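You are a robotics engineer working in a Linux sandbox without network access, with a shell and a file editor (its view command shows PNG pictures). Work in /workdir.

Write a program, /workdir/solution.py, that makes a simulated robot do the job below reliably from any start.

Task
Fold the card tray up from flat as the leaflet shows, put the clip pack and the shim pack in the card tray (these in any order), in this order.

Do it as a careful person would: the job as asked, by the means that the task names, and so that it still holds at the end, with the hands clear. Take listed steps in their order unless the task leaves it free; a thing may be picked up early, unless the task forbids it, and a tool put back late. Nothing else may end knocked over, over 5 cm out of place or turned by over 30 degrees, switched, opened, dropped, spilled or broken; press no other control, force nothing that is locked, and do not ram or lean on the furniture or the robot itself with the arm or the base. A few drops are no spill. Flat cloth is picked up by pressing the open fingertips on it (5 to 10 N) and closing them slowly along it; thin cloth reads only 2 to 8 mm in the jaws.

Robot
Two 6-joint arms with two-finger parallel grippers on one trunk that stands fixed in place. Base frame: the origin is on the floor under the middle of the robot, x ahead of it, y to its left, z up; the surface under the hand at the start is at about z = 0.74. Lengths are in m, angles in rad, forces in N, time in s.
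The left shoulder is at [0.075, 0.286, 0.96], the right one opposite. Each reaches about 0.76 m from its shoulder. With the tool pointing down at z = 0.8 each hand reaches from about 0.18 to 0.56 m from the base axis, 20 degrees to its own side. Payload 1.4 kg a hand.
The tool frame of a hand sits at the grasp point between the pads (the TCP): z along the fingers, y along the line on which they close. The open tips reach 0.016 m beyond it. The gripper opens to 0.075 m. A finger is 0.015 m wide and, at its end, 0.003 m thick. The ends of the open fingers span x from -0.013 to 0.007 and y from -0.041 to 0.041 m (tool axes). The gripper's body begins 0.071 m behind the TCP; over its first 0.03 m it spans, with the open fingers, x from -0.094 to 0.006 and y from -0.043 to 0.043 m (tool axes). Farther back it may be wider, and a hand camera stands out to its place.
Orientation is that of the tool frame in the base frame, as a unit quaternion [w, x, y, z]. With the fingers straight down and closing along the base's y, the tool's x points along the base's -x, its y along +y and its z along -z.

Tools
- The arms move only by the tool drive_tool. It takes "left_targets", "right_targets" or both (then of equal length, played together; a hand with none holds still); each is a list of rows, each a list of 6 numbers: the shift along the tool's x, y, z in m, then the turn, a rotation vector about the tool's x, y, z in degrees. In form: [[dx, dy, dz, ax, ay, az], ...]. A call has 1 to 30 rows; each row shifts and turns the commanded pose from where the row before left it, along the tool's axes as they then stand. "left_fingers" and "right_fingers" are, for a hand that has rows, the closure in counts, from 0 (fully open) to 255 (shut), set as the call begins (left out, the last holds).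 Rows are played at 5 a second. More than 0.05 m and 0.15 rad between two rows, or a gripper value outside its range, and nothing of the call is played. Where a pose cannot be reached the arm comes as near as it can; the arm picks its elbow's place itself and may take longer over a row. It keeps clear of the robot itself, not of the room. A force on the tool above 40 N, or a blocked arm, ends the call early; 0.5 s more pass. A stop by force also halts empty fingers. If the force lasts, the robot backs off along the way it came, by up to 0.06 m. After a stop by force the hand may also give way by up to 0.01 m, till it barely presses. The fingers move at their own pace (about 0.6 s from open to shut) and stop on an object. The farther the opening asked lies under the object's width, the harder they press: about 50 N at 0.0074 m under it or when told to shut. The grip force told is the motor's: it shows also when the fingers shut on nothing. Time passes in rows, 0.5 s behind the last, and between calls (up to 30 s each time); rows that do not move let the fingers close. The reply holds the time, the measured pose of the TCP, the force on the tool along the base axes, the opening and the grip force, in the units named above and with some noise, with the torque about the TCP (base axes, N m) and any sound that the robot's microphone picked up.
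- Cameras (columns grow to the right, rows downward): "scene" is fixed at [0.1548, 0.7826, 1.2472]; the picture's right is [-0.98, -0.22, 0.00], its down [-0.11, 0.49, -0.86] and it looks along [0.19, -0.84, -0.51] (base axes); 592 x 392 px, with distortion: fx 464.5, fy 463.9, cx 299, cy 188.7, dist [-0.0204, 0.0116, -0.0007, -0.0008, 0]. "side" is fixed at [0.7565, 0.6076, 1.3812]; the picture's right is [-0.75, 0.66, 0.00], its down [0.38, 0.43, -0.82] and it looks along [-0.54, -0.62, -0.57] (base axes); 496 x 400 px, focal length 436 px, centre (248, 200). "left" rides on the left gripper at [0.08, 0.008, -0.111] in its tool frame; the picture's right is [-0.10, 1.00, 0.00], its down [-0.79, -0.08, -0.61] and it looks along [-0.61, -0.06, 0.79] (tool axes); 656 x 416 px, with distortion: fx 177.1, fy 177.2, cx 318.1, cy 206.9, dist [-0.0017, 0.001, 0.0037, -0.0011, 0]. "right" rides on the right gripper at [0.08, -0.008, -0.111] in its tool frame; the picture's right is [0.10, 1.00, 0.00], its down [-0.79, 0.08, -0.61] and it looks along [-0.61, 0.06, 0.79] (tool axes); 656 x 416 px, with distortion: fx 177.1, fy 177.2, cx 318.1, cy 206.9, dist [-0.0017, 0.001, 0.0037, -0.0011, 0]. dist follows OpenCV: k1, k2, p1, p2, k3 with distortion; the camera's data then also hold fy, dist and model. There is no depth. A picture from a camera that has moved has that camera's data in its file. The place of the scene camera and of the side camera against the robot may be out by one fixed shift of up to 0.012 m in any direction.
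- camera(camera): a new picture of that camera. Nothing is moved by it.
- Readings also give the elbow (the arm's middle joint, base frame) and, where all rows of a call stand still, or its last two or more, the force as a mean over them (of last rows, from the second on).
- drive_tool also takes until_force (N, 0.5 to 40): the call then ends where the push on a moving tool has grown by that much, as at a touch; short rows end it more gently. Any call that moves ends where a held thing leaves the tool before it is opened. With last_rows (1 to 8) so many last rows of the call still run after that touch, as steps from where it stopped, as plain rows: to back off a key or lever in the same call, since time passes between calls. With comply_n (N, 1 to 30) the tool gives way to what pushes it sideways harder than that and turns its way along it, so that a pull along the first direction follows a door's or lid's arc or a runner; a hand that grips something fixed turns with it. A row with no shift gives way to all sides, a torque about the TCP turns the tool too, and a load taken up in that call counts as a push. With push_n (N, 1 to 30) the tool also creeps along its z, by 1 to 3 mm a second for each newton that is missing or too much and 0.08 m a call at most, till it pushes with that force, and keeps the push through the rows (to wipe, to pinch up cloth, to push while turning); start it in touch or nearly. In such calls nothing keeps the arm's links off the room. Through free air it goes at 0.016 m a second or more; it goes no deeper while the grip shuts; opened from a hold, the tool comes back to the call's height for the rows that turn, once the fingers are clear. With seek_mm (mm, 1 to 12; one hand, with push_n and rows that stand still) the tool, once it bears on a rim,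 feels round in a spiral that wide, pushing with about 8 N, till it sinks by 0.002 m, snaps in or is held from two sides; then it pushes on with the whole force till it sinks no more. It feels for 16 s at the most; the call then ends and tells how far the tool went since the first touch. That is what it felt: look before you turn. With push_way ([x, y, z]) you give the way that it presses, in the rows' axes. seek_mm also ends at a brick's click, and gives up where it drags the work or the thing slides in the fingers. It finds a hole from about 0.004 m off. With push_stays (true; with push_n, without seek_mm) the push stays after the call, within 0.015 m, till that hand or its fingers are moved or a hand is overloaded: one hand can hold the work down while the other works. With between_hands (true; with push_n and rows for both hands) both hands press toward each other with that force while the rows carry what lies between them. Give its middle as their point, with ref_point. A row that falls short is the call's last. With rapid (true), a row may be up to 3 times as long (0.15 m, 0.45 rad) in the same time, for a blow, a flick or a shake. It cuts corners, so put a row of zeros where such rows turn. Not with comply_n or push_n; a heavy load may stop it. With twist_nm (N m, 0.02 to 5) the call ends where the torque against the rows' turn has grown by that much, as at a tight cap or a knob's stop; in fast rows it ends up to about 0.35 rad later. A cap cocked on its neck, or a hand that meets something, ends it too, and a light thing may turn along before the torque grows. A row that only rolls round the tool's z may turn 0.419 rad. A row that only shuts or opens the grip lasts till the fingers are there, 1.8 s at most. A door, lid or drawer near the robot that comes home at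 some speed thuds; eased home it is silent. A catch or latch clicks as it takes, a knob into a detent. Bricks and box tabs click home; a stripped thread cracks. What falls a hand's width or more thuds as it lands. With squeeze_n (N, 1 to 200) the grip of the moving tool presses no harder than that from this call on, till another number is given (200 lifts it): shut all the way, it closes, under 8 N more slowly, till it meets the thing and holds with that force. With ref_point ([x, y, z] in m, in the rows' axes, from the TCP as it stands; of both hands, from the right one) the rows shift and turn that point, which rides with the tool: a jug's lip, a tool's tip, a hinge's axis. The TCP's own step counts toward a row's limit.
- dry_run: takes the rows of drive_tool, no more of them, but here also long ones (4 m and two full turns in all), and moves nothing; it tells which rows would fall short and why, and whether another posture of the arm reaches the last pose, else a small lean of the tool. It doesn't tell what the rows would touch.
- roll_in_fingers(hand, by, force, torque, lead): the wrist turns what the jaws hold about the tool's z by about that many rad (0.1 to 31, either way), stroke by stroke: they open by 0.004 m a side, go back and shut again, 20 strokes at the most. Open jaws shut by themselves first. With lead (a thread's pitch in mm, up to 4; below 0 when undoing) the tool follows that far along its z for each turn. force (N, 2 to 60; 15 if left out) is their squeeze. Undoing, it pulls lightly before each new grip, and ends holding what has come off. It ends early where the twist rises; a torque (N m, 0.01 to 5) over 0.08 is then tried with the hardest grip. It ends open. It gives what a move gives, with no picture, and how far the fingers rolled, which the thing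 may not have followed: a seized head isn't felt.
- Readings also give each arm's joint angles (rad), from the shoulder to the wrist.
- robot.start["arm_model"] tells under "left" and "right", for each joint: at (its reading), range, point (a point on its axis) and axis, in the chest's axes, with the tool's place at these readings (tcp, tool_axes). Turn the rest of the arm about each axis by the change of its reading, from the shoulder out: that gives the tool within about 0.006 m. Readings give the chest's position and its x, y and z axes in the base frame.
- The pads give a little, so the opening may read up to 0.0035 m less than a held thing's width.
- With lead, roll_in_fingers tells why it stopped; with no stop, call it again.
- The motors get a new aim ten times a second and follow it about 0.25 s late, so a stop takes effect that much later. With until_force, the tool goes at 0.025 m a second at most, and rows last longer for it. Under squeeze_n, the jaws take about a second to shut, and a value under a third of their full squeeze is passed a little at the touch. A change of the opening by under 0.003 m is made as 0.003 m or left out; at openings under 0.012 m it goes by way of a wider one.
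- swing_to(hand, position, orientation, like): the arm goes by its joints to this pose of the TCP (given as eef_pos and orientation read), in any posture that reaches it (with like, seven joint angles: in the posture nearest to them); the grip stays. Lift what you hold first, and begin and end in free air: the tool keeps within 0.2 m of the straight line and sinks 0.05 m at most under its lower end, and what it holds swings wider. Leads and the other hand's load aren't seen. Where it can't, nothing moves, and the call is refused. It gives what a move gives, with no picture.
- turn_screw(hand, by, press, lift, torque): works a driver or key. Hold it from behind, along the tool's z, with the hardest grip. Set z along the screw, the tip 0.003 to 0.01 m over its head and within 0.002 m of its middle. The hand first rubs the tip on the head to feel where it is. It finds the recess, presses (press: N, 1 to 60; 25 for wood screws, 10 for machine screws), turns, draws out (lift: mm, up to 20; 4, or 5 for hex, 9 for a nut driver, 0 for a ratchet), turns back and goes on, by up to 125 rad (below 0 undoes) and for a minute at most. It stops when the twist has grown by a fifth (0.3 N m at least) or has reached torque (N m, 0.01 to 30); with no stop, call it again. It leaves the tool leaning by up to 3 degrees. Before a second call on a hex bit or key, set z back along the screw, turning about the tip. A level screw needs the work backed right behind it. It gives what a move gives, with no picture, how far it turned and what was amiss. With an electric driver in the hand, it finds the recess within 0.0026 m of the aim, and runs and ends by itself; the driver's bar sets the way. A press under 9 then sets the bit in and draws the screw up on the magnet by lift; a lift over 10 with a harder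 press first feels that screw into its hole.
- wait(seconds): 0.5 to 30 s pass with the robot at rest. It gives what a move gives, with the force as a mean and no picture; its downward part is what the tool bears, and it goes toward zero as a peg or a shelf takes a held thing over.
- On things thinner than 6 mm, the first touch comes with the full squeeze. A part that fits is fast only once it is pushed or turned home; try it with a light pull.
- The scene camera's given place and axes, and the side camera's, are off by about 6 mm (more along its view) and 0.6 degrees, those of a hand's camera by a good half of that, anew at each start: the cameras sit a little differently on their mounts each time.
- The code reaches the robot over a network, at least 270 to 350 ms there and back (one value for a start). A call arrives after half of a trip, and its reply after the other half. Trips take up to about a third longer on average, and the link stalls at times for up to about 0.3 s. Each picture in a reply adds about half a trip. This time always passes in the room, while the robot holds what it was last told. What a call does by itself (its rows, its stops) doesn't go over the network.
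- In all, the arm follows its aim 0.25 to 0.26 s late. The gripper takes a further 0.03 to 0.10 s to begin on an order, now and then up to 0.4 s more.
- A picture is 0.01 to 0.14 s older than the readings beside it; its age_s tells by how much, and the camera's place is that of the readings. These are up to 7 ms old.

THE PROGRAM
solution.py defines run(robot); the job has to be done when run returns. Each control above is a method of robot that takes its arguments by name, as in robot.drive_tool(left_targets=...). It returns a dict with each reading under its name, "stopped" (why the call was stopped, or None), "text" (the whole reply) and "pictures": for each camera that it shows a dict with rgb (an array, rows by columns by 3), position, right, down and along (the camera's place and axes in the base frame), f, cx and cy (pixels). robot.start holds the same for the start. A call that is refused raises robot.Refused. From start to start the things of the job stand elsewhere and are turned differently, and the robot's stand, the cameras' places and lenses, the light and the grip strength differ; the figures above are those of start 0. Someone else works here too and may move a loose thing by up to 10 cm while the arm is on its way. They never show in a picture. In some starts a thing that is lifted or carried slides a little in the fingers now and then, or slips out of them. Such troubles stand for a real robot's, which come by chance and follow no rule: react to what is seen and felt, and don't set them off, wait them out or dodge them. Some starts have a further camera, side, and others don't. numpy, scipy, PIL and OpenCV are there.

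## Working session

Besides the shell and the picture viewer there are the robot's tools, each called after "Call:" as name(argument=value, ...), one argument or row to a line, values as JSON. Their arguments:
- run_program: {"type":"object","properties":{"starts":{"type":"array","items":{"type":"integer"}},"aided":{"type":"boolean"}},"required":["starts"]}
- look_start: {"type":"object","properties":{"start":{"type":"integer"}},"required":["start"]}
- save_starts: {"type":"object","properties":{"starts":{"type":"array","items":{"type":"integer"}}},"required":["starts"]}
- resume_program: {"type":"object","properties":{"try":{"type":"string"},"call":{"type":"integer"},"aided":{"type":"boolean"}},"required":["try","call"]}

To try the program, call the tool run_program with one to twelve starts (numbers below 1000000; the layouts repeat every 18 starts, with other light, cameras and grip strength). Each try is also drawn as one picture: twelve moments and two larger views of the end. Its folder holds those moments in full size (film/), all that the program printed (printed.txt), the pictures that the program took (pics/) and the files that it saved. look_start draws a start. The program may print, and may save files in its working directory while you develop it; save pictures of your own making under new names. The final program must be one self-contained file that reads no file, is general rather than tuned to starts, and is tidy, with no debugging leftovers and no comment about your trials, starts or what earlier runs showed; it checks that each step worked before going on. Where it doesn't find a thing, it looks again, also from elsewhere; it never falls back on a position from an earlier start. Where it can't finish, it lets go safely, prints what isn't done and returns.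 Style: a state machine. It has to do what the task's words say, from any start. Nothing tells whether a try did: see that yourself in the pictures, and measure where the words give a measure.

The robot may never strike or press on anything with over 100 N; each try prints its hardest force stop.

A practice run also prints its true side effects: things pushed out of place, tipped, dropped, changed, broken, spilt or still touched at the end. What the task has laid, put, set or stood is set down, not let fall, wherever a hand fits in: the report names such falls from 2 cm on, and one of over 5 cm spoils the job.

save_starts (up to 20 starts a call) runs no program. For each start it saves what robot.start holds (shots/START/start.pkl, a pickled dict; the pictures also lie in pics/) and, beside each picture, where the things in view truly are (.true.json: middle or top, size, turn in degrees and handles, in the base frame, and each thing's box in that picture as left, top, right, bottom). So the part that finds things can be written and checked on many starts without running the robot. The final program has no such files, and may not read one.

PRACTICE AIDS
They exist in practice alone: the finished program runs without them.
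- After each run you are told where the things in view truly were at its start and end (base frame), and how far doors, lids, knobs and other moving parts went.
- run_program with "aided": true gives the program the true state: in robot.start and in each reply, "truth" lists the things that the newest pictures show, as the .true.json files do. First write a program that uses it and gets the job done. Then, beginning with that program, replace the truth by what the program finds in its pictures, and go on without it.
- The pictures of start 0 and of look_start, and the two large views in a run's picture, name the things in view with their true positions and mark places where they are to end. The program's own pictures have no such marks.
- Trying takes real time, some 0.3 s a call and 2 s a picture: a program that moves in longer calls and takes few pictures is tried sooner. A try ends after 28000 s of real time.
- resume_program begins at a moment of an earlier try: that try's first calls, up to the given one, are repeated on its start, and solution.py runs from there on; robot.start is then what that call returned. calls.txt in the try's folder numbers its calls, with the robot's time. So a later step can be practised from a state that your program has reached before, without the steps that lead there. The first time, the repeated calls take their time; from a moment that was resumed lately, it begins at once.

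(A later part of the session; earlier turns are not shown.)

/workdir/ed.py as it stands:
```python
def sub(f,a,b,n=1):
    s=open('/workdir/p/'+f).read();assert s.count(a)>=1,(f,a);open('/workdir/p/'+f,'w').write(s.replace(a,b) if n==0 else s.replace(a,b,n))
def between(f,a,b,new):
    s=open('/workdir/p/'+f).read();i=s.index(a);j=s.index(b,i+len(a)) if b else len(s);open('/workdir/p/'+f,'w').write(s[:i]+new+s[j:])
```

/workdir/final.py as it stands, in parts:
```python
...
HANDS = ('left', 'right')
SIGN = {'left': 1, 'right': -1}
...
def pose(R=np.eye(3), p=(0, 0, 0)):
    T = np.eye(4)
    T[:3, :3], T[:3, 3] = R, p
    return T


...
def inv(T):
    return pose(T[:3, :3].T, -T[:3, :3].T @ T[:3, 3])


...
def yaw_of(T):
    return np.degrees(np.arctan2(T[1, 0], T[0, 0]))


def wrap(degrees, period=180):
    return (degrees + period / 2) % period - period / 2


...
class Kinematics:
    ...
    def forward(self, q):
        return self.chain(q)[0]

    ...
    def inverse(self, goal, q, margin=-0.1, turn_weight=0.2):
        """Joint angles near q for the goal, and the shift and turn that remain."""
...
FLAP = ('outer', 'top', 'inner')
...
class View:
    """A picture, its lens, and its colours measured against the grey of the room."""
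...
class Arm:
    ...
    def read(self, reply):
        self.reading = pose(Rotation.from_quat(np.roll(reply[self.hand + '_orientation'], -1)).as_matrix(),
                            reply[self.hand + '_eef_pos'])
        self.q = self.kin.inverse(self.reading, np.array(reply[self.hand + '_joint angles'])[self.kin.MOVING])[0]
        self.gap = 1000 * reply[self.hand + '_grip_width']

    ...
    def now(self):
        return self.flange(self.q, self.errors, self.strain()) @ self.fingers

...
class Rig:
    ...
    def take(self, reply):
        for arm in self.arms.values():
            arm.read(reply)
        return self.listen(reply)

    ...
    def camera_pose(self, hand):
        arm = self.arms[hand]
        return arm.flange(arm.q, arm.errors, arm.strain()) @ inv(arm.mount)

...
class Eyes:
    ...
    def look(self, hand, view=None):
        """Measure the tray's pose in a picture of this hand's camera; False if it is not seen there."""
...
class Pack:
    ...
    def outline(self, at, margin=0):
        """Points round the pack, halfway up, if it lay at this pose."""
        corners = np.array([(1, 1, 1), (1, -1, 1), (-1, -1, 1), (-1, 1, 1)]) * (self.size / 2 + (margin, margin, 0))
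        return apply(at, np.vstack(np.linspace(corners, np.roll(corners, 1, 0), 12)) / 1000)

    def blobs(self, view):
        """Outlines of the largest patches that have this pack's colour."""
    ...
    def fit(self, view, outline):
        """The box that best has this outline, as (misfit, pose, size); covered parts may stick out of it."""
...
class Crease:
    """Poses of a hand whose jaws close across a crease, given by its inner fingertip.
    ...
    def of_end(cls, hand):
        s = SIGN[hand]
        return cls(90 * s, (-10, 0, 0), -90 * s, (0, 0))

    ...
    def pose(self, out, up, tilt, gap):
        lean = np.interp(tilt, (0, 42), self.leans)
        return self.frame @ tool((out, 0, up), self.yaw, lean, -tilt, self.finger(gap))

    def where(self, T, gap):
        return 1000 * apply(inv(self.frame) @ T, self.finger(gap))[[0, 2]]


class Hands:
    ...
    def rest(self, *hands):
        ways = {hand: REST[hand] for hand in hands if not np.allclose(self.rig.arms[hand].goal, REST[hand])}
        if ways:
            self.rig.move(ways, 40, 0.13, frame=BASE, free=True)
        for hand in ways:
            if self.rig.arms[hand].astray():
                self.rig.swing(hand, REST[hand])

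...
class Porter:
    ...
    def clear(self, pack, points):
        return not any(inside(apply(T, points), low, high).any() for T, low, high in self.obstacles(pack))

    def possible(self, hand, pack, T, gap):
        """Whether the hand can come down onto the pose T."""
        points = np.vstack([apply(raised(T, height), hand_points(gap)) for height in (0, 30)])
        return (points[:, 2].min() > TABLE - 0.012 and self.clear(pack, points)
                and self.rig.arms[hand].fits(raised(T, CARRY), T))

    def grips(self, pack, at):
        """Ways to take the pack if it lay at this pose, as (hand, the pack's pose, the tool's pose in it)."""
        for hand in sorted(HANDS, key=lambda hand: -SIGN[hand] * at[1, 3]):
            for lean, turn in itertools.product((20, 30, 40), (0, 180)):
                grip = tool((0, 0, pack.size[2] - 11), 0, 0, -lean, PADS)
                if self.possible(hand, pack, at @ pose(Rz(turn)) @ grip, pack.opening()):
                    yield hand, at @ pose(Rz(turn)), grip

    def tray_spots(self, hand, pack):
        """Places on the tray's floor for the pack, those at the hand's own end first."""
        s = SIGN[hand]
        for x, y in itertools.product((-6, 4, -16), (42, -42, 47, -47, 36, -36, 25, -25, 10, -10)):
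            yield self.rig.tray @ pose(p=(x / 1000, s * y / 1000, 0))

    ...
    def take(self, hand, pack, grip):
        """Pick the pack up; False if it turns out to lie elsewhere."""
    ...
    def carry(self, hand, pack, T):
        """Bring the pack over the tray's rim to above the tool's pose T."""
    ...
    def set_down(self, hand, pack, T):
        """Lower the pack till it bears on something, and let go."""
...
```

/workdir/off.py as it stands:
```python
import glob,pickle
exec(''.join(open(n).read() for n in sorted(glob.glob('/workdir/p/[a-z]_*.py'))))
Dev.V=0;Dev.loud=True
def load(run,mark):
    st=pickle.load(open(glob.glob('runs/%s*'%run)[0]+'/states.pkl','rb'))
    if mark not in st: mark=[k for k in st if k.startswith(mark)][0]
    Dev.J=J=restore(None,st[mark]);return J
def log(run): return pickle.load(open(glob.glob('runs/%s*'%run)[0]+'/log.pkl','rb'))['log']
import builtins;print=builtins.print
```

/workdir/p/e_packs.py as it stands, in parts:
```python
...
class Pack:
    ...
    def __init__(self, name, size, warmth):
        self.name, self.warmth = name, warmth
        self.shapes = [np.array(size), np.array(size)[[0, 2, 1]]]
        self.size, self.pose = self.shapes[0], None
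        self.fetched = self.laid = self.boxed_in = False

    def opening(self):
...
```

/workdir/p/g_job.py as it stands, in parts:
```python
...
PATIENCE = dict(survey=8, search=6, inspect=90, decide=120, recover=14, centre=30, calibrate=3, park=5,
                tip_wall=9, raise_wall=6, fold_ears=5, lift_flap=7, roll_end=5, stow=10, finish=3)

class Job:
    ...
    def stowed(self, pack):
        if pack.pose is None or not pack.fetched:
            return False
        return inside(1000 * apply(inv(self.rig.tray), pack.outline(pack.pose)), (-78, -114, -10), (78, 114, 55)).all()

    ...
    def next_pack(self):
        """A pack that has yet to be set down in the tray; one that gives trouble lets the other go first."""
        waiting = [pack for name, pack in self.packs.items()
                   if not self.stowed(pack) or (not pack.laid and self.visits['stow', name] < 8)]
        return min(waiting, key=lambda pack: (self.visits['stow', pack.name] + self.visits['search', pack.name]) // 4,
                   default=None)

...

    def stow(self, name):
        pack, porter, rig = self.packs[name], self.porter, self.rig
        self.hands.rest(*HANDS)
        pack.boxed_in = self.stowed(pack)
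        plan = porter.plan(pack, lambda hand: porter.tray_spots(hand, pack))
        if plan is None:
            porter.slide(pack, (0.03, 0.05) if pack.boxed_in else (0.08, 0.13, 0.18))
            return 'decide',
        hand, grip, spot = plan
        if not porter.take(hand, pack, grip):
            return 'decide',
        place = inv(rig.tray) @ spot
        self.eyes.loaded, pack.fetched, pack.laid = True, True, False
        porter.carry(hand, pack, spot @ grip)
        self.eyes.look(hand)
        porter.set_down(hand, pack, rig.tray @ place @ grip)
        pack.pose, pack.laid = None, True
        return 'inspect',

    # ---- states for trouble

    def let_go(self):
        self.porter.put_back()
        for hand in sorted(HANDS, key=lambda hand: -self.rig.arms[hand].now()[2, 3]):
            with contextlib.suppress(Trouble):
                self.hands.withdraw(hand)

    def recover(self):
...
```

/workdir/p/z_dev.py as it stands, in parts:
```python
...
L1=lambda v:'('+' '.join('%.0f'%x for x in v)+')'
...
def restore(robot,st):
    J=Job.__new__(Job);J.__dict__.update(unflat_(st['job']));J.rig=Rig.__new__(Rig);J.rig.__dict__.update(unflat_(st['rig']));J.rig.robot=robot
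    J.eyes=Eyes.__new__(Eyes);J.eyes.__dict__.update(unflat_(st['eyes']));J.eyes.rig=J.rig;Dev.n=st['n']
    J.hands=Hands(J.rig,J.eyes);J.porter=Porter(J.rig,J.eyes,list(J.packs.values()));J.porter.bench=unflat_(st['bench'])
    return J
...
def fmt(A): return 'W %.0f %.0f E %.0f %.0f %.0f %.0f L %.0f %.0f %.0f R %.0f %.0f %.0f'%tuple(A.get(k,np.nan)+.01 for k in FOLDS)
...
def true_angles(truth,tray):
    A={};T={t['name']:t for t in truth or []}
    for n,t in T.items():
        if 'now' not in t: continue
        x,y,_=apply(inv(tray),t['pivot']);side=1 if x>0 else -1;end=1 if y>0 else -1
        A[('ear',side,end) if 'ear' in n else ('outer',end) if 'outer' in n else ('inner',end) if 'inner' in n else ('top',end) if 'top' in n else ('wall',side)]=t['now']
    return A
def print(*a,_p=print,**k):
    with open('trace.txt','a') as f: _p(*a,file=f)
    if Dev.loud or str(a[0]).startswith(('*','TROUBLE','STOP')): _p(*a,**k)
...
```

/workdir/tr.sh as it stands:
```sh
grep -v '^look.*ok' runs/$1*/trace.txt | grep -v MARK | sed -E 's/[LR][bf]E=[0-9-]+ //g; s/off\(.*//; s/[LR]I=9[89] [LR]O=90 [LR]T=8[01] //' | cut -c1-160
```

Call:
run_program(
  starts=[1023],
  aided=true,
)

```text
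start 1023: the program ran to its end; ended at 1576 s after 702 calls; force stops 1, the hardest at 40 N; side effects: none; picture: runs/091_start1023/film.png
truly, at the start (base frame, m): card tray middle [0.412, -0.13, 0.741], turned 75.0 degrees; clip pack middle [0.502, 0.314, 0.753], turned -31.0 degrees; card tray inside top [0.408, -0.129, 0.743], turned 75.0 degrees; shim pack middle [0.545, -0.347, 0.751], turned 153.0 degrees; card tray right back ear middle [0.353, 0.025, 0.741], turned to 0.0 degrees (shut 90.0, open 0.0); card tray right inner wall middle [0.466, 0.072, 0.741], turned to 0.0 degrees (shut 90.0, open 0.0); card tray right wall top middle [0.457, 0.038, 0.741], turned to 0.0 degrees (shut 90.0, open 0.0); card tray right outer wall middle [0.448, 0.005, 0.741], turned to 0.0 degrees (shut 90.0, open 0.0); card tray back wall middle [0.317, -0.105, 0.741], turned to 0.0 degrees (shut 90.0, open 0.0); card tray left inner wall middle [0.358, -0.333, 0.741], turned to 0.0 degrees (shut 90.0, open 0.0); card tray right front ear middle [0.54, -0.025, 0.741], turned to 0.0 degrees (shut 90.0, open 0.0); card tray left wall top middle [0.366, -0.299, 0.741], turned to 0.0 degrees (shut 90.0, open 0.0); card tray left outer wall middle [0.375, -0.266, 0.741], turned to 0.0 degrees (shut 90.0, open 0.0); card tray front wall middle [0.506, -0.156, 0.741], turned to 0.0 degrees (shut 90.0, open 0.0); card tray left back ear middle [0.283, -0.236, 0.741], turned to 0.0 degrees (shut 90.0, open 0.0); card tray left front ear middle [0.47, -0.286, 0.741], turned to 0.0 degrees (shut 90.0, open 0.0)
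truly, at the end (base frame, m): card tray middle [0.407, -0.029, 0.741], turned 90.0 degrees; clip pack middle [0.396, 0.014, 0.756], turned -89.0 degrees; card tray inside top [0.403, -0.029, 0.743], turned 90.0 degrees; shim pack middle [0.393, -0.074, 0.754], turned 90.0 degrees; card tray left wall top middle [0.407, -0.134, 0.805], turned to 83.3 degrees (shut 90.0, open 0.0); card tray left outer wall middle [0.407, -0.138, 0.773], turned to 89.6 degrees (shut 90.0, open 0.0); card tray left inner wall middle [0.407, -0.131, 0.774], turned to 96.0 degrees (shut 90.0, open 0.0); card tray right wall top middle [0.406, 0.076, 0.805], turned to 82.4 degrees (shut 90.0, open 0.0); card tray left front ear middle [0.444, -0.134, 0.772], turned to 89.6 degrees (shut 90.0, open 0.0); card tray right back ear middle [0.37, 0.076, 0.771], turned to 89.6 degrees (shut 90.0, open 0.0); card tray right outer wall middle [0.406, 0.079, 0.773], turned to 89.6 degrees (shut 90.0, open 0.0); card tray right inner wall middle [0.406, 0.072, 0.774], turned to 96.9 degrees (shut 90.0, open 0.0); card tray right front ear middle [0.443, 0.076, 0.772], turned to 89.6 degrees (shut 90.0, open 0.0); card tray back wall middle [0.34, -0.03, 0.773], turned to 90.7 degrees (shut 90.0, open 0.0); card tray front wall middle [0.473, -0.029, 0.773], turned to 89.5 degrees (shut 90.0, open 0.0)
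truly, parts that move: card tray right back ear turns from 90 (shut) to 0 (open) degrees: 0 at the start, -13.1 to 148 on the way, 89.6 at the end; card tray right inner wall turns from 90 (shut) to 0 (open) degrees: 0 at the start, -0.2 to 109.5 on the way, 96.9 at the end; card tray right wall top turns from 90 (shut) to 0 (open) degrees: 0 at the start, -0.1 to 98.8 on the way, 82.4 at the end; card tray right outer wall turns from 90 (shut) to 0 (open) degrees: 0 at the start, -0.1 to 94.5 on the way, 89.6 at the end; card tray back wall turns from 90 (shut) to 0 (open) degrees: 0 at the start, 0 to 141.2 on the way, 90.7 at the end; card tray left inner wall turns from 90 (shut) to 0 (open) degrees: 0 at the start, -0.1 to 108.4 on the way, 96 at the end; card tray right front ear turns from 90 (shut) to 0 (open) degrees: 0 at the start, -13.1 to 144 on the way, 89.6 at the end; card tray left wall top turns from 90 (shut) to 0 (open) degrees: 0 at the start, -3.9 to 99.4 on the way, 83.3 at the end
STOP 502 stopped in row 6 (right hand): the force on the tool passed its limit at 40 N (the readings are from after the
TROUBLE lift flap: stopped in row 6 (right hand): the force on the tool passed its limit at 40 N (the readings are from after the stop); the commanded pose is now the measured one
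* The tray is folded and both packs are in it.
```

```bash
cd /workdir; bash tr.sh 091_start1023 | grep -B4 -A12 '^STOP' | cut -c1-150; echo; bash tr.sh 091_start1023 | tail -22 | sed -E 's/\| .*tray/| tray/' | grep -v '^down' | cut -c1-130; grep MARK runs/091_start1023/trace.txt | tail -6;  ls runs/090_start1023/pics | tail -48 | grep png | tr '\n' ' '; sed -n '625,655p' runs/090_start1023/calls.txt | awk '{printf "%s %s; ", $1,substr($4,1,3)}'
```

```text
look r 477 FAILED q0.69 a0.83 s1 tip (0 0 -0) tray(414 70 -10) 
M 477 W 90 91 E 102 78 91 75 L 91 68 92 R 0 0 0 <- T W 88 89 E 90 77 90 76 L 90 82 98 R 0 0 0 tray(414 70 -10) 
pinch 492 r p(-4 -204 -4) e(2 -7 -2) F(-0 1 22) w68.7 | RI=98 RO=90 RT=82 b=88 f=89 tray(413 73 -10) 
lift 495 r p(-3 -200 11) e(3 -2 -3) F(-0 -1 20) w62.4 | LI=22 LT=8 RI=98 RO=90 RT=82 b=88 f=89 tray(413 73 -10) 
STOP 502 stopped in row 6 (right hand): the force on the tool passed its limit at 40 N (the readings are from after the
TROUBLE lift flap: stopped in row 6 (right hand): the force on the tool passed its limit at 40 N (the readings are from after the stop); the commanded
look r 518 FAILED q0.68 a0.81 s0 tip (0 0 -0) tray(418 86 -10) 
M 518 W 90 91 E 104 78 91 75 L 91 76 89 R 0 0 8 <- T W 88 89 E 90 77 90 76 L 90 82 98 R 0 0 8 tray(418 86 -10) 
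M 540 W 90 90 E 99 78 91 77 L 91 72 84 R 0 0 6 <- T W 88 89 E 90 77 90 76 L 90 82 98 R 0 -2 7 tray(414 51 -9) 
p0 551 r p(-2 -203 17) e(4 -12 -0) F(1 -5 4) w50.0 | LI=9 RI=98 RO=90 RT=82 b=88 f=89 tray(414 54 -9) 
p1 552 r p(-6 -133 111) e(-0 -7 -5) F(0 -2 -4) w50.2 | LI=20 LO=52 LT=11 RI=98 RO=90 RT=82 b=87 f=87 tray(414 54 -9) 
M 565 W 90 88 E 99 78 91 78 L 91 68 89 R 22 4 9 <- T W 87 87 E 90 78 90 76 L 90 82 98 R 22 2 11 tray(414 54 -9) 
roll 575 r p(-9 -215 36) e(-3 -2 -3) F(-0 -1 -3) w16.3 | LI=11 LO=22 LT=3 RI=98 RO=90 RT=82 b=87 f=87 tray(414 55 -9) 
roll 576 r p(-6 -195 52) e(-0 -5 -4) F(-0 -3 -3) w30.3 | LI=16 LO=33 LT=6 RI=98 RO=90 RT=82 b=86 f=86 tray(414 55 -9) 
roll 577 r p(-8 -159 65) e(-2 -3 -2) F(-0 -3 -2) w30.3 | LI=15 LO=57 LT=6 RI=98 RO=90 RT=82 b=87 f=87 tray(414 55 -9) 
roll 578 r p(-6 -119 79) e(-0 3 4) F(-2 -2 -1) w30.3 | LI=15 LO=83 LT=6 RI=98 RO=90 RT=82 b=87 f=87 tray(414 55 -9) 
roll 579 r p(-7 -103 77) e(-1 3 3) F(-4 -5 2) w30.3 | LI=18 LO=90 LT=10 RI=98 RO=90 RT=82 b=87 f=87 tray(414 55 -9) 

see clip pack m13 (412 417 740 -13) T(441 409 740 -14 0) 644 l p(35 424 94) e(-5 -3 -1) F(-4 -2 0) w75.0 | tray(40
see clip pack m13 (412 419 740 -13) T(441 409 740 -14 0) 646 l p(40 431 49) e(-2 -3 0) F(-0 -0 1) w75.0 | tray(407
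grip (412 419 740 -13) T(441 409 740 -14 0) 650 l p(44 436 6) e(2 1 1) F(1 0 4) w51.3 | tray(407 -29 0) 
carried (412 419 740 -13) T(393 15 831 0 2) 653 l p(-7 44 96) e(-4 2 -4) F(-4 5 -2) w51.3 | tray(407 -29 0) 
low (412 419 740 -13) T(396 15 755 1 1) 656 l p(-5 42 20) e(-2 0 -2) F(-1 0 1) w51.3 | tray(407 -29 0) 
open (412 419 740 -13) T(396 14 743 1 0) 660 l p(-4 41 7) e(-1 -1 2) F(1 0 1) w65.5 | tray(407 -29 0) 
M 671 W 93 92 E 91 95 91 90 L 99 66 86 R 92 72 100 <- T W 91 90 E 90 90 90 90 L 90 82 97 R 90 83 96 tray(407 -29 0) 
see shim pack m9 (536 -325 735 65) T(545 -347 740 63 0) 674 r p(145 -321 89) e(-0 1 2) F(-9 3 0) w75.0 | tray(407 -29 0
see shim pack m8 (536 -325 737 65) T(545 -347 740 63 0) 676 r p(136 -308 35) e(-4 0 -6) F(1 -1 1) w75.0 | tray(407 -29 
grip (536 -325 737 65) T(544 -346 740 64 0) 680 r p(140 -308 -1) e(-1 0 2) F(-4 1 4) w54.4 | tray(407 -29 0) 
carried (536 -325 737 65) T(393 -72 830 1 2) 683 r p(-7 -43 89) e(-4 -1 -7) F(-5 -2 -3) w54.4 | tray(407 -29 0) 
low (536 -325 737 65) T(394 -74 755 0 2) 686 r p(-7 -44 14) e(-4 -2 -3) F(-0 -1 -0) w54.4 | tray(407 -29 0) 
open (536 -325 737 65) T(393 -74 743 0 0) 690 r p(-3 -42 2) e(0 -0 2) F(-1 0 1) w68.3 | tray(407 -29 0) 
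M 701 W 92 91 E 86 105 91 85 L 99 66 87 R 92 83 96 <- T W 91 90 E 90 90 90 90 L 90 82 97 R 90 83 96 tray(407 -29 0) 
* The tray is folded and both packs are in it.
cpu 109
MARK stow641 ('clip pack',)
MARK inspect662 ()
MARK stow671 ('shim pack',)
MARK inspect692 ()
MARK finish701 ()
MARK end ()
738_right.png 740_right.png 747_right.png 750_right.png 752_right.png 759_right.png 762_right.png 764_right.png 771_right.png 775_right.png 777_right.png 784_right.png 787_right.png 789_right.png 796_right.png 799_right.png 801_right.png 808_right.png 811_right.png 813_right.png 821_right.png 824_right.png 826_right.png 833_right.png 625 dri; 626 dri; 627 dri; 628 dri; 629 dri; 630 cam; 631 dri; 632 dri; 633 dri; 634 dri; 635 dri; 636 dri; 637 dri; 638 dri; 639 dri; 640 dri; 641 cam; 642 dri; 643 cam; 644 dri; 645 dri; 646 cam; 647 dri; 648 cam; 649 dri; 650 dri; 651 cam; 652 dri; 653 cam; 654 dri; 655 dri; 
```

```bash
cd /workdir; cat > t23.py <<'E'
from off import *
import json
from PIL import Image
J=load('091_start1023','stow671');P=J.porter;c=J.packs['clip pack'];s=J.packs['shim pack'];T=J.rig.tray
print('angles',fmt(J.eyes.angles));rel=lambda p:L1([*1000*(inv(T)@p)[:3,3],yaw_of(inv(T)@p)])
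print('clip',rel(c.pose),c.size)
def table():
    for hand,at,grip in P.grips(s,s.pose):
        print(hand,''.join('.' if not P.clear(s,s.outline(sp,7)) else 'X' if P.possible(hand,s,sp@grip,s.size[1]+12) else 'o' for sp in P.tray_spots(hand,s)))
table()
fs=sorted(glob.glob('runs/090_start1023/pics/*.png'));cams=[l.split()[0] for l in open('runs/090_start1023/calls.txt') if 'camera' in l]
print(len(fs),len(cams));M=dict(zip(cams[::-1],fs[::-1]));views=[]
for n in ('641','643','646','648'):
    f=M[n];d=json.load(open(f[:-4]+'.json'));d={k:np.array(v) if isinstance(v,list) else v for k,v in d.items()};d['rgb']=np.array(Image.open(f).convert('RGB'))
    v=View(d);h=f.split('_')[-1][:-4];a=J.rig.arms[h];a.q=a.kin.inverse(v.pose@a.mount,a.q)[0];a.command=a.kin.forward(a.q);v.pose=J.rig.camera_pose(h);views.append(v)
    for o in c.blobs(v):
        m,p,sz=c.fit(v,o);print(n,f[-14:],'%.0f'%m,None if p is None else rel(p),sz)
cv2.imwrite('v/a.png',np.vstack([np.hstack([v.lens['rgb'][...,::-1] for v in views[i:i+2]]) for i in(0,2)]))
E
python3 t23.py
```

```text
angles W 90 90 E 90 90 90 90 L 90 81 98 R 90 81 98
clip (-7 40 -3 2) [85 52 26]
right X.o.X.o...X.o.X.o...X.o.X.o...
right X.o.X.o...X.o.X.o...X.o.X.o...
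right X.o.X.o...X.o.X.o...o.o.o.o...
185 181
641 s/703_left.png 21 (-1 36 -2 -1) [85 52 26]
643 s/705_left.png 20 (-7 26 -2 -7) [85 52 26]
646 /708_right.png 23 (-0 50 -2 -5) [85 52 26]
```

View /workdir/v/a.png

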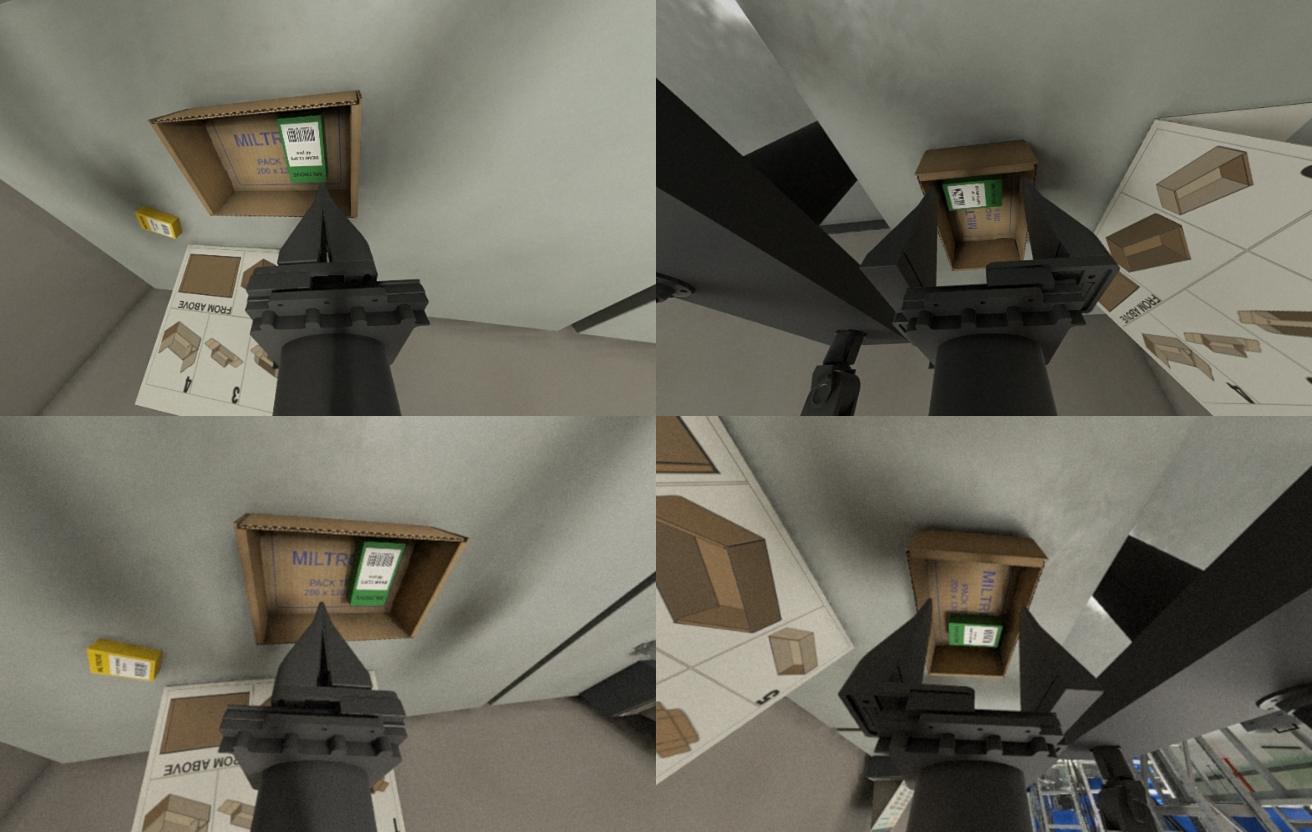

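```bash
cd /workdir; python3 - <<'E'
from ed import *
sub('e_packs.py',"""        self.size, self.pose = self.shapes[0], None
        self.fetched = self.laid = self.boxed_in = False
""","""        self.size, self.pose, self.laid = self.shapes[0], None, None
        self.fetched = self.boxed_in = False

    def confirm(self, tray):
        \"\"\"Whether the pack is seen about where it was laid in the tray; that place is then taken as its pose.\"\"\"
        if self.laid is None or self.pose is None:
            return False
        off = inv(tray @ self.laid) @ self.pose
        if np.linalg.norm(off[:2, 3]) > 0.028 or abs(wrap(yaw_of(off))) > 25:
            return False
        self.pose = tray @ self.laid
        return True
""")
sub('g_job.py',"(not pack.laid and self.visits","(pack.laid is None and self.visits")
between('g_job.py',"    def stow(self, name):","    # ---- states for trouble",'''    def stow(self, name):
        pack, porter, rig = self.packs[name], self.porter, self.rig
        self.hands.rest(*HANDS)
        pack.boxed_in = self.stowed(pack)
        strays = [other for other in self.packs.values()
                  if other is not pack and self.stowed(other) and not other.confirm(rig.tray)]
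        plan = porter.plan(pack, lambda hand: porter.tray_spots(hand, pack))
        if plan is None:
            crowded = strays and any(porter.grips(pack, pack.pose))
            return ('stow', strays[0].name) if crowded else ('slide', name)
        hand, grip, spot = plan
        if not porter.take(hand, pack, grip):
            return 'decide',
        place = inv(rig.tray) @ spot
        self.eyes.loaded, pack.fetched, pack.laid = True, True, None
        porter.carry(hand, pack, spot @ grip)
        self.eyes.look(hand)
        porter.set_down(hand, pack, rig.tray @ place @ grip)
        pack.pose, pack.laid = None, place
        return 'inspect',

    def slide(self, name):
        pack = self.packs[name]
        self.porter.slide(pack, (0.03, 0.05) if pack.boxed_in else (0.08, 0.13, 0.18))
        return 'decide',

''')
sub('g_job.py',"stow=10, finish=3)","stow=10, slide=10, finish=3)")
E
python3 - <<'E'
from off import *
J=load('091_start1023','recover');a=J.rig.arms['right'];T=J.rig.tray;cr=Crease.of_end('right')
for e in log('091_start1023'):
    if e['kind'] not in('cam','inspect') and 489<=e['n']<=503:
        r=e['r'];a.read(r);a.command=a.reading;H=inv(T)@a.now();A=true_angles(r.get('truth'),T)
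        print(e['n'],'outer finger',L1(cr.where(H,-a.gap)),'inner',L1(cr.where(H,a.gap)),'F',L1(T[:3,:3].T@r['right_ft_force']),'FL',L1(T[:3,:3].T@r['left_ft_force']),[A.get((p,-1)) for p in FLAP],[t['centre'] for t in r['truth'] if t['name']=='card tray'])
E
```

```text
489 outer finger (250 -5) inner (176 -1) F (-1 0 7) FL (0 0 17) [0.1, 0.1, 0.0] [[0.413, 0.073, 0.741]]
490 outer finger (237 -4) inner (163 -2) F (-3 -5 4) FL (0 0 18) [-0.0, 0.0, 0.0] [[0.413, 0.073, 0.741]]
491 outer finger (241 -6) inner (168 -4) F (2 4 22) FL (0 -1 18) [-0.0, 0.1, 0.0] [[0.413, 0.073, 0.741]]
492 outer finger (239 -6) inner (170 -4) F (-0 1 22) FL (-0 -0 19) [-0.0, 0.2, -0.1] [[0.413, 0.073, 0.741]]
493 outer finger (236 6) inner (169 -4) F (-2 -2 24) FL (1 -0 18) [-0.1, 5.3, 5.7] [[0.413, 0.073, 0.741]]
494 outer finger (233 16) inner (168 -4) F (-1 -3 23) FL (1 -0 18) [-0.1, 9.3, 10.7] [[0.413, 0.073, 0.741]]
495 outer finger (228 25) inner (172 -3) F (-0 -1 20) FL (1 -0 17) [-0.1, 7.8, 21.6] [[0.413, 0.073, 0.741]]
496 outer finger (228 25) inner (172 -3) F (0 0 20) FL (1 0 18) [-0.1, 5.2, 24.4] [[0.413, 0.073, 0.741]]
497 outer finger (239 35) inner (173 1) F (2 -0 2) FL (0 0 19) [-0.0, 0.3, 8.1] [[0.413, 0.073, 0.741]]
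498 outer finger (253 70) inner (178 70) F (3 2 -0) FL (1 -0 19) [-0.0, 0.3, 8.1] [[0.413, 0.073, 0.741]]
499 outer finger (261 53) inner (226 90) F (0 -1 1) FL (1 -0 19) [-0.0, 0.3, 8.1] [[0.413, 0.073, 0.741]]
500 outer finger (258 8) inner (224 45) F (0 -1 2) FL (1 0 19) [-0.0, 0.3, 8.1] [[0.413, 0.073, 0.741]]
501 outer finger (256 -2) inner (222 35) F (-1 -3 5) FL (1 0 17) [-0.0, 0.3, 8.1] [[0.413, 0.073, 0.741]]
502 outer finger (240 -2) inner (205 34) F (1 1 1) FL (0 2 6) [-0.0, 0.3, 8.1] [[0.413, 0.073, 0.741]]
503 outer finger (241 -2) inner (198 43) F (1 1 1) FL (-1 1 4) [-0.0, 0.3, 8.1] [[0.413, 0.073, 0.741]]
```

```bash
cd /workdir; cat > t24.py <<'E'
from off import *
import re
for r in sorted(glob.glob('runs/0[789]*')):
    try: tr=open(r+'/trace.txt').read();S=pickle.load(open(r+'/states.pkl','rb'))
    except Exception: continue
    ps=re.findall(r'^p0 (\d+) (\w) ',tr,re.M)
    if not ps or r<'runs/074': continue
    L={e['n']:e for e in log(r[5:]) if e['kind']=='drive_tool'};out=[]
    for n,h in ps:
        n=int(n);h={'l':'left','r':'right'}[h];k=min((k for k in S if S[k]['n']>n),key=lambda k:S[k]['n']);J=restore(None,S[k]);a=J.rig.arms[h];cr=Crease.of_end(h);T=J.rig.tray;s=''
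        for m in (n-2,n-1,n):
            x=L[m]['r'];a.read(x);a.command=a.reading;F=T[:3,:3].T@x[h+'_ft_force'];s+='z%.1f F%.0f,%.0f '%(cr.where(inv(T)@a.now(),-50)[1],F[1]*SIGN[h],F[2])
        out.append(h[0]+' '+s)
    print(r[5:],' | '.join(out[:2]))
E
python3 t24.py
```

```text
074_start19 r z9.5 F1,2 z-3.2 F2,3 z-2.4 F4,1 
075_start11 l z9.6 F0,1 z-2.0 F2,4 z-1.8 F5,2  | r z9.6 F1,3 z-2.3 F4,4 z-1.2 F4,2 
075_start14 l z7.8 F2,2 z-2.2 F2,4 z-1.3 F4,1  | r z9.3 F1,2 z-2.5 F4,6 z-1.8 F6,2 
075_start15 l z9.5 F1,2 z-3.5 F3,6 z-2.1 F5,1  | r z9.5 F1,1 z-1.6 F2,2 z-1.5 F5,2 
075_start22 l z10.3 F1,2 z-0.8 F3,5 z-0.6 F2,0  | r z9.2 F0,2 z-1.9 F2,4 z-1.8 F8,3 
075_start7 l z8.4 F1,2 z-1.1 F2,4 z-1.1 F5,3  | r z8.8 F1,2 z-1.9 F2,3 z-1.8 F6,2 
077_start12 l z7.0 F-0,2 z-1.2 F2,5 z-1.2 F4,1  | r z10.9 F0,2 z-2.1 F2,5 z-1.9 F5,3 
077_start16 l z8.6 F1,2 z-0.6 F2,4 z-0.5 F5,2  | r z9.6 F-0,2 z-3.2 F1,4 z-2.4 F8,3 
077_start17 l z7.0 F-1,1 z-1.8 F2,4 z-1.2 F7,2  | r z9.2 F1,1 z-1.7 F3,5 z-1.1 F3,-1 
077_start41 l z9.7 F2,2 z-2.2 F1,2 z-2.2 F7,2  | r z9.1 F0,2 z-2.3 F2,3 z-2.6 F3,1 
077_start6 l z10.7 F0,1 z-2.3 F3,4 z-2.6 F10,5  | r z5.9 F1,2 z-2.1 F3,5 z-1.7 F7,3 
078_start23 l z9.9 F1,2 z-2.4 F2,5 z-1.6 F4,2  | r z8.7 F0,1 z-3.6 F1,4 z-3.4 F4,0 
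079_start41 l z8.3 F0,2 z-2.4 F1,3 z-1.5 F5,1  | r z10.4 F1,2 z-2.2 F3,5 z-2.1 F3,-1 
080_start55 l z8.5 F0,1 z-1.7 F4,6 z-1.2 F7,3  | r z7.4 F1,2 z-3.0 F2,5 z-1.8 F7,2 
080_start56 l z9.2 F1,2 z-0.8 F2,4 z-0.2 F8,2  | r z5.8 F1,1 z-2.8 F2,4 z-1.8 F4,-2 
080_start57 l z7.6 F1,2 z-1.9 F3,5 z-1.0 F6,0  | r z9.2 F1,2 z-1.4 F3,4 z-1.3 F4,0 
080_start58 l z7.4 F-0,2 z-1.1 F3,5 z-1.3 F5,2  | r z10.7 F-0,2 z-0.7 F2,6 z-0.6 F5,2 
080_start62 l z8.2 F1,3 z-1.5 F1,5 z-0.6 F4,-0  | r z8.6 F0,1 z-2.0 F2,4 z-1.4 F3,0 
080_start63 l z9.3 F1,2 z-1.5 F2,5 z-1.0 F7,3  | r z9.4 F1,2 z-2.7 F3,6 z-2.1 F7,1 
080_start64 l z9.5 F2,1 z-2.1 F1,5 z-1.7 F6,3  | r z11.1 F1,2 z-1.5 F3,4 z-1.4 F4,1 
080_start67 l z9.6 F0,2 z-1.5 F2,4 z-1.3 F7,1  | r z9.0 F1,2 z-1.7 F4,5 z-1.4 F4,1 
081_start62 r z7.9 F1,2 z-1.9 F2,4 z-1.1 F2,-0 
087_start1013 l z7.0 F0,1 z-2.6 F2,5 z-1.9 F6,4  | r z11.2 F0,2 z-2.6 F1,3 z-2.3 F7,1 
087_start1015 l z11.2 F0,3 z-1.4 F2,4 z-1.6 F3,0  | r z7.5 F1,2 z-1.5 F3,5 z-1.4 F4,1 
091_start1023 l z9.0 F-0,2 z-1.4 F3,4 z-0.5 F5,1  | r z7.3 F-0,2 z-1.2 F3,5 z-1.1 F5,4 
```

```bash
cd /workdir; ls; ls p; wc -l p/*; cat build.py
```

```text
__pycache__
an1.py
an2.py
an3.py
an4.py
an5.py
an6.py
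an7.py
an8.py
an9.py
build.py
cov.py
dr.py
dr2.py
ds1.py
dump.py
e1.py
ed.py
est1.py
est2.py
est3.py
feas.py
final.py
final_090.py
fp1.py
fp2.py
jumps.py
lib.py
lv.py
mk.sh
mk2.sh
mont.py
off.py
p
p_bak077
p_bak086
p_bak090
pics
reach2.py
rect0.py
rect1.py
res1.py
res2.pkl
runs
scan1.py
shots
sim.py
sim2.py
simp.py
sm.py
solution.py
src
start0
summ.py
t23.py
t24.py
tb1.py
tb2.py
tb3.py
tm.npy
top.py
tp1.py
tp2.py
tr.sh
trace.txt
ts.py
txt.py
v
x
a_geom.py
b_tray.py
c_vis.py
d_rig.py
e_eyes.py
e_packs.py
f_ops.py
f_porter.py
g_job.py
z_dev.py
  172 p/a_geom.py
   78 p/b_tray.py
  170 p/c_vis.py
  306 p/d_rig.py
  165 p/e_eyes.py
  137 p/e_packs.py
  347 p/f_ops.py
  199 p/f_porter.py
  335 p/g_job.py
   89 p/z_dev.py
 1998 total
import glob,re,ast,sys
s=''.join(open(n).read() for n in sorted(glob.glob('p/[a-y]_*.py')))
s='\n'.join(l for l in s.split('\n') if not l.strip().startswith(('say(','mark(','report(')))
def sub(a,b,n=1):
    global s
    assert s.count(a)>=1,a
    s=s.replace(a,b)
sub("        self.area = mask.mean()\n","")
sub("        self.quality = fine.agreement\n","")
sub("self.quality","quality")
sub("""    def here(self, hand):
        \"\"\"The tool's true pose in the tray's frame.\"\"\"
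        return inv(self.tray) @ self.arms[hand].now()

""","")
sub("        self.surprise = surprise @ doubt @ surprise\n        if self.surprise > 30:","        if surprise @ doubt @ surprise > 30:")
sub("self.misfit,","misfit,"); sub("self.misfit >","misfit >")
sub("'TROUBLE %s: %s'","'Trouble in the step \"%s\": %s'")
sub("print('* ","print('")
s=re.sub(r'\n{4,}','\n\n\n',s).rstrip('\n')+'\n'
s=re.sub(r'\n\n?\n?(# -{20,})',r'\n\n\n\1',s)
compile(s,'s','exec')
t=ast.parse(s)
names=[n.name for n in ast.walk(t) if isinstance(n,(ast.FunctionDef,ast.ClassDef))]+[x.id for n in t.body if isinstance(n,ast.Assign) for tg in n.targets for x in ast.walk(tg) if isinstance(x,ast.Name)]
for n in set(names):
    if len(re.findall(r'\b%s\b'%n,s))<2 and n not in('__init__',): print('unused',n)
for i,l in enumerate(s.split('\n'),1):
    if len(l)>122: print('long',i,len(l))
    if re.search(r'\b(Dev|L1|pk|truth|pickle|open\()',l): print('dev',i,l)
open('solution.py','w').write(s);open('final.py','w').write(s);print(len(s.split('\n')),'lines')
```

```bash
cd /workdir; diff -r p p_bak090
```

```text
diff -r p/e_packs.py p_bak090/e_packs.py
13,24c13,14
<         self.size, self.pose, self.laid = self.shapes[0], None, None
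<         self.fetched = self.boxed_in = False
< 
<     def confirm(self, tray):
<         """Whether the pack is seen about where it was laid in the tray; that place is then taken as its pose."""
<         if self.laid is None or self.pose is None:
<             return False
<         off = inv(tray @ self.laid) @ self.pose
<         if np.linalg.norm(off[:2, 3]) > 0.028 or abs(wrap(yaw_of(off))) > 25:
<             return False
<         self.pose = tray @ self.laid
<         return True
---
>         self.size, self.pose = self.shapes[0], None
>         self.fetched = self.laid = self.boxed_in = False
diff -r p/g_job.py p_bak090/g_job.py
13c13
<                 tip_wall=9, raise_wall=6, fold_ears=5, lift_flap=7, roll_end=5, stow=10, slide=10, finish=3)
---
>                 tip_wall=9, raise_wall=6, fold_ears=5, lift_flap=7, roll_end=5, stow=10, finish=3)
111c111
<                    if not self.stowed(pack) or (pack.laid is None and self.visits['stow', name] < 8)]
---
>                    if not self.stowed(pack) or (not pack.laid and self.visits['stow', name] < 8)]
292,293d291
<         strays = [other for other in self.packs.values()
<                   if other is not pack and self.stowed(other) and not other.confirm(rig.tray)]
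296,297c294,295
<             crowded = strays and any(porter.grips(pack, pack.pose))
<             return ('stow', strays[0].name) if crowded else ('slide', name)
---
>             porter.slide(pack, (0.03, 0.05) if pack.boxed_in else (0.08, 0.13, 0.18))
>             return 'decide',
302c300
<         self.eyes.loaded, pack.fetched, pack.laid = True, True, None
---
>         self.eyes.loaded, pack.fetched, pack.laid = True, True, False
306c304
<         pack.pose, pack.laid = None, place
---
>         pack.pose, pack.laid = None, True
308,312d305
< 
<     def slide(self, name):
<         pack = self.packs[name]
<         self.porter.slide(pack, (0.03, 0.05) if pack.boxed_in else (0.08, 0.13, 0.18))
<         return 'decide',
```

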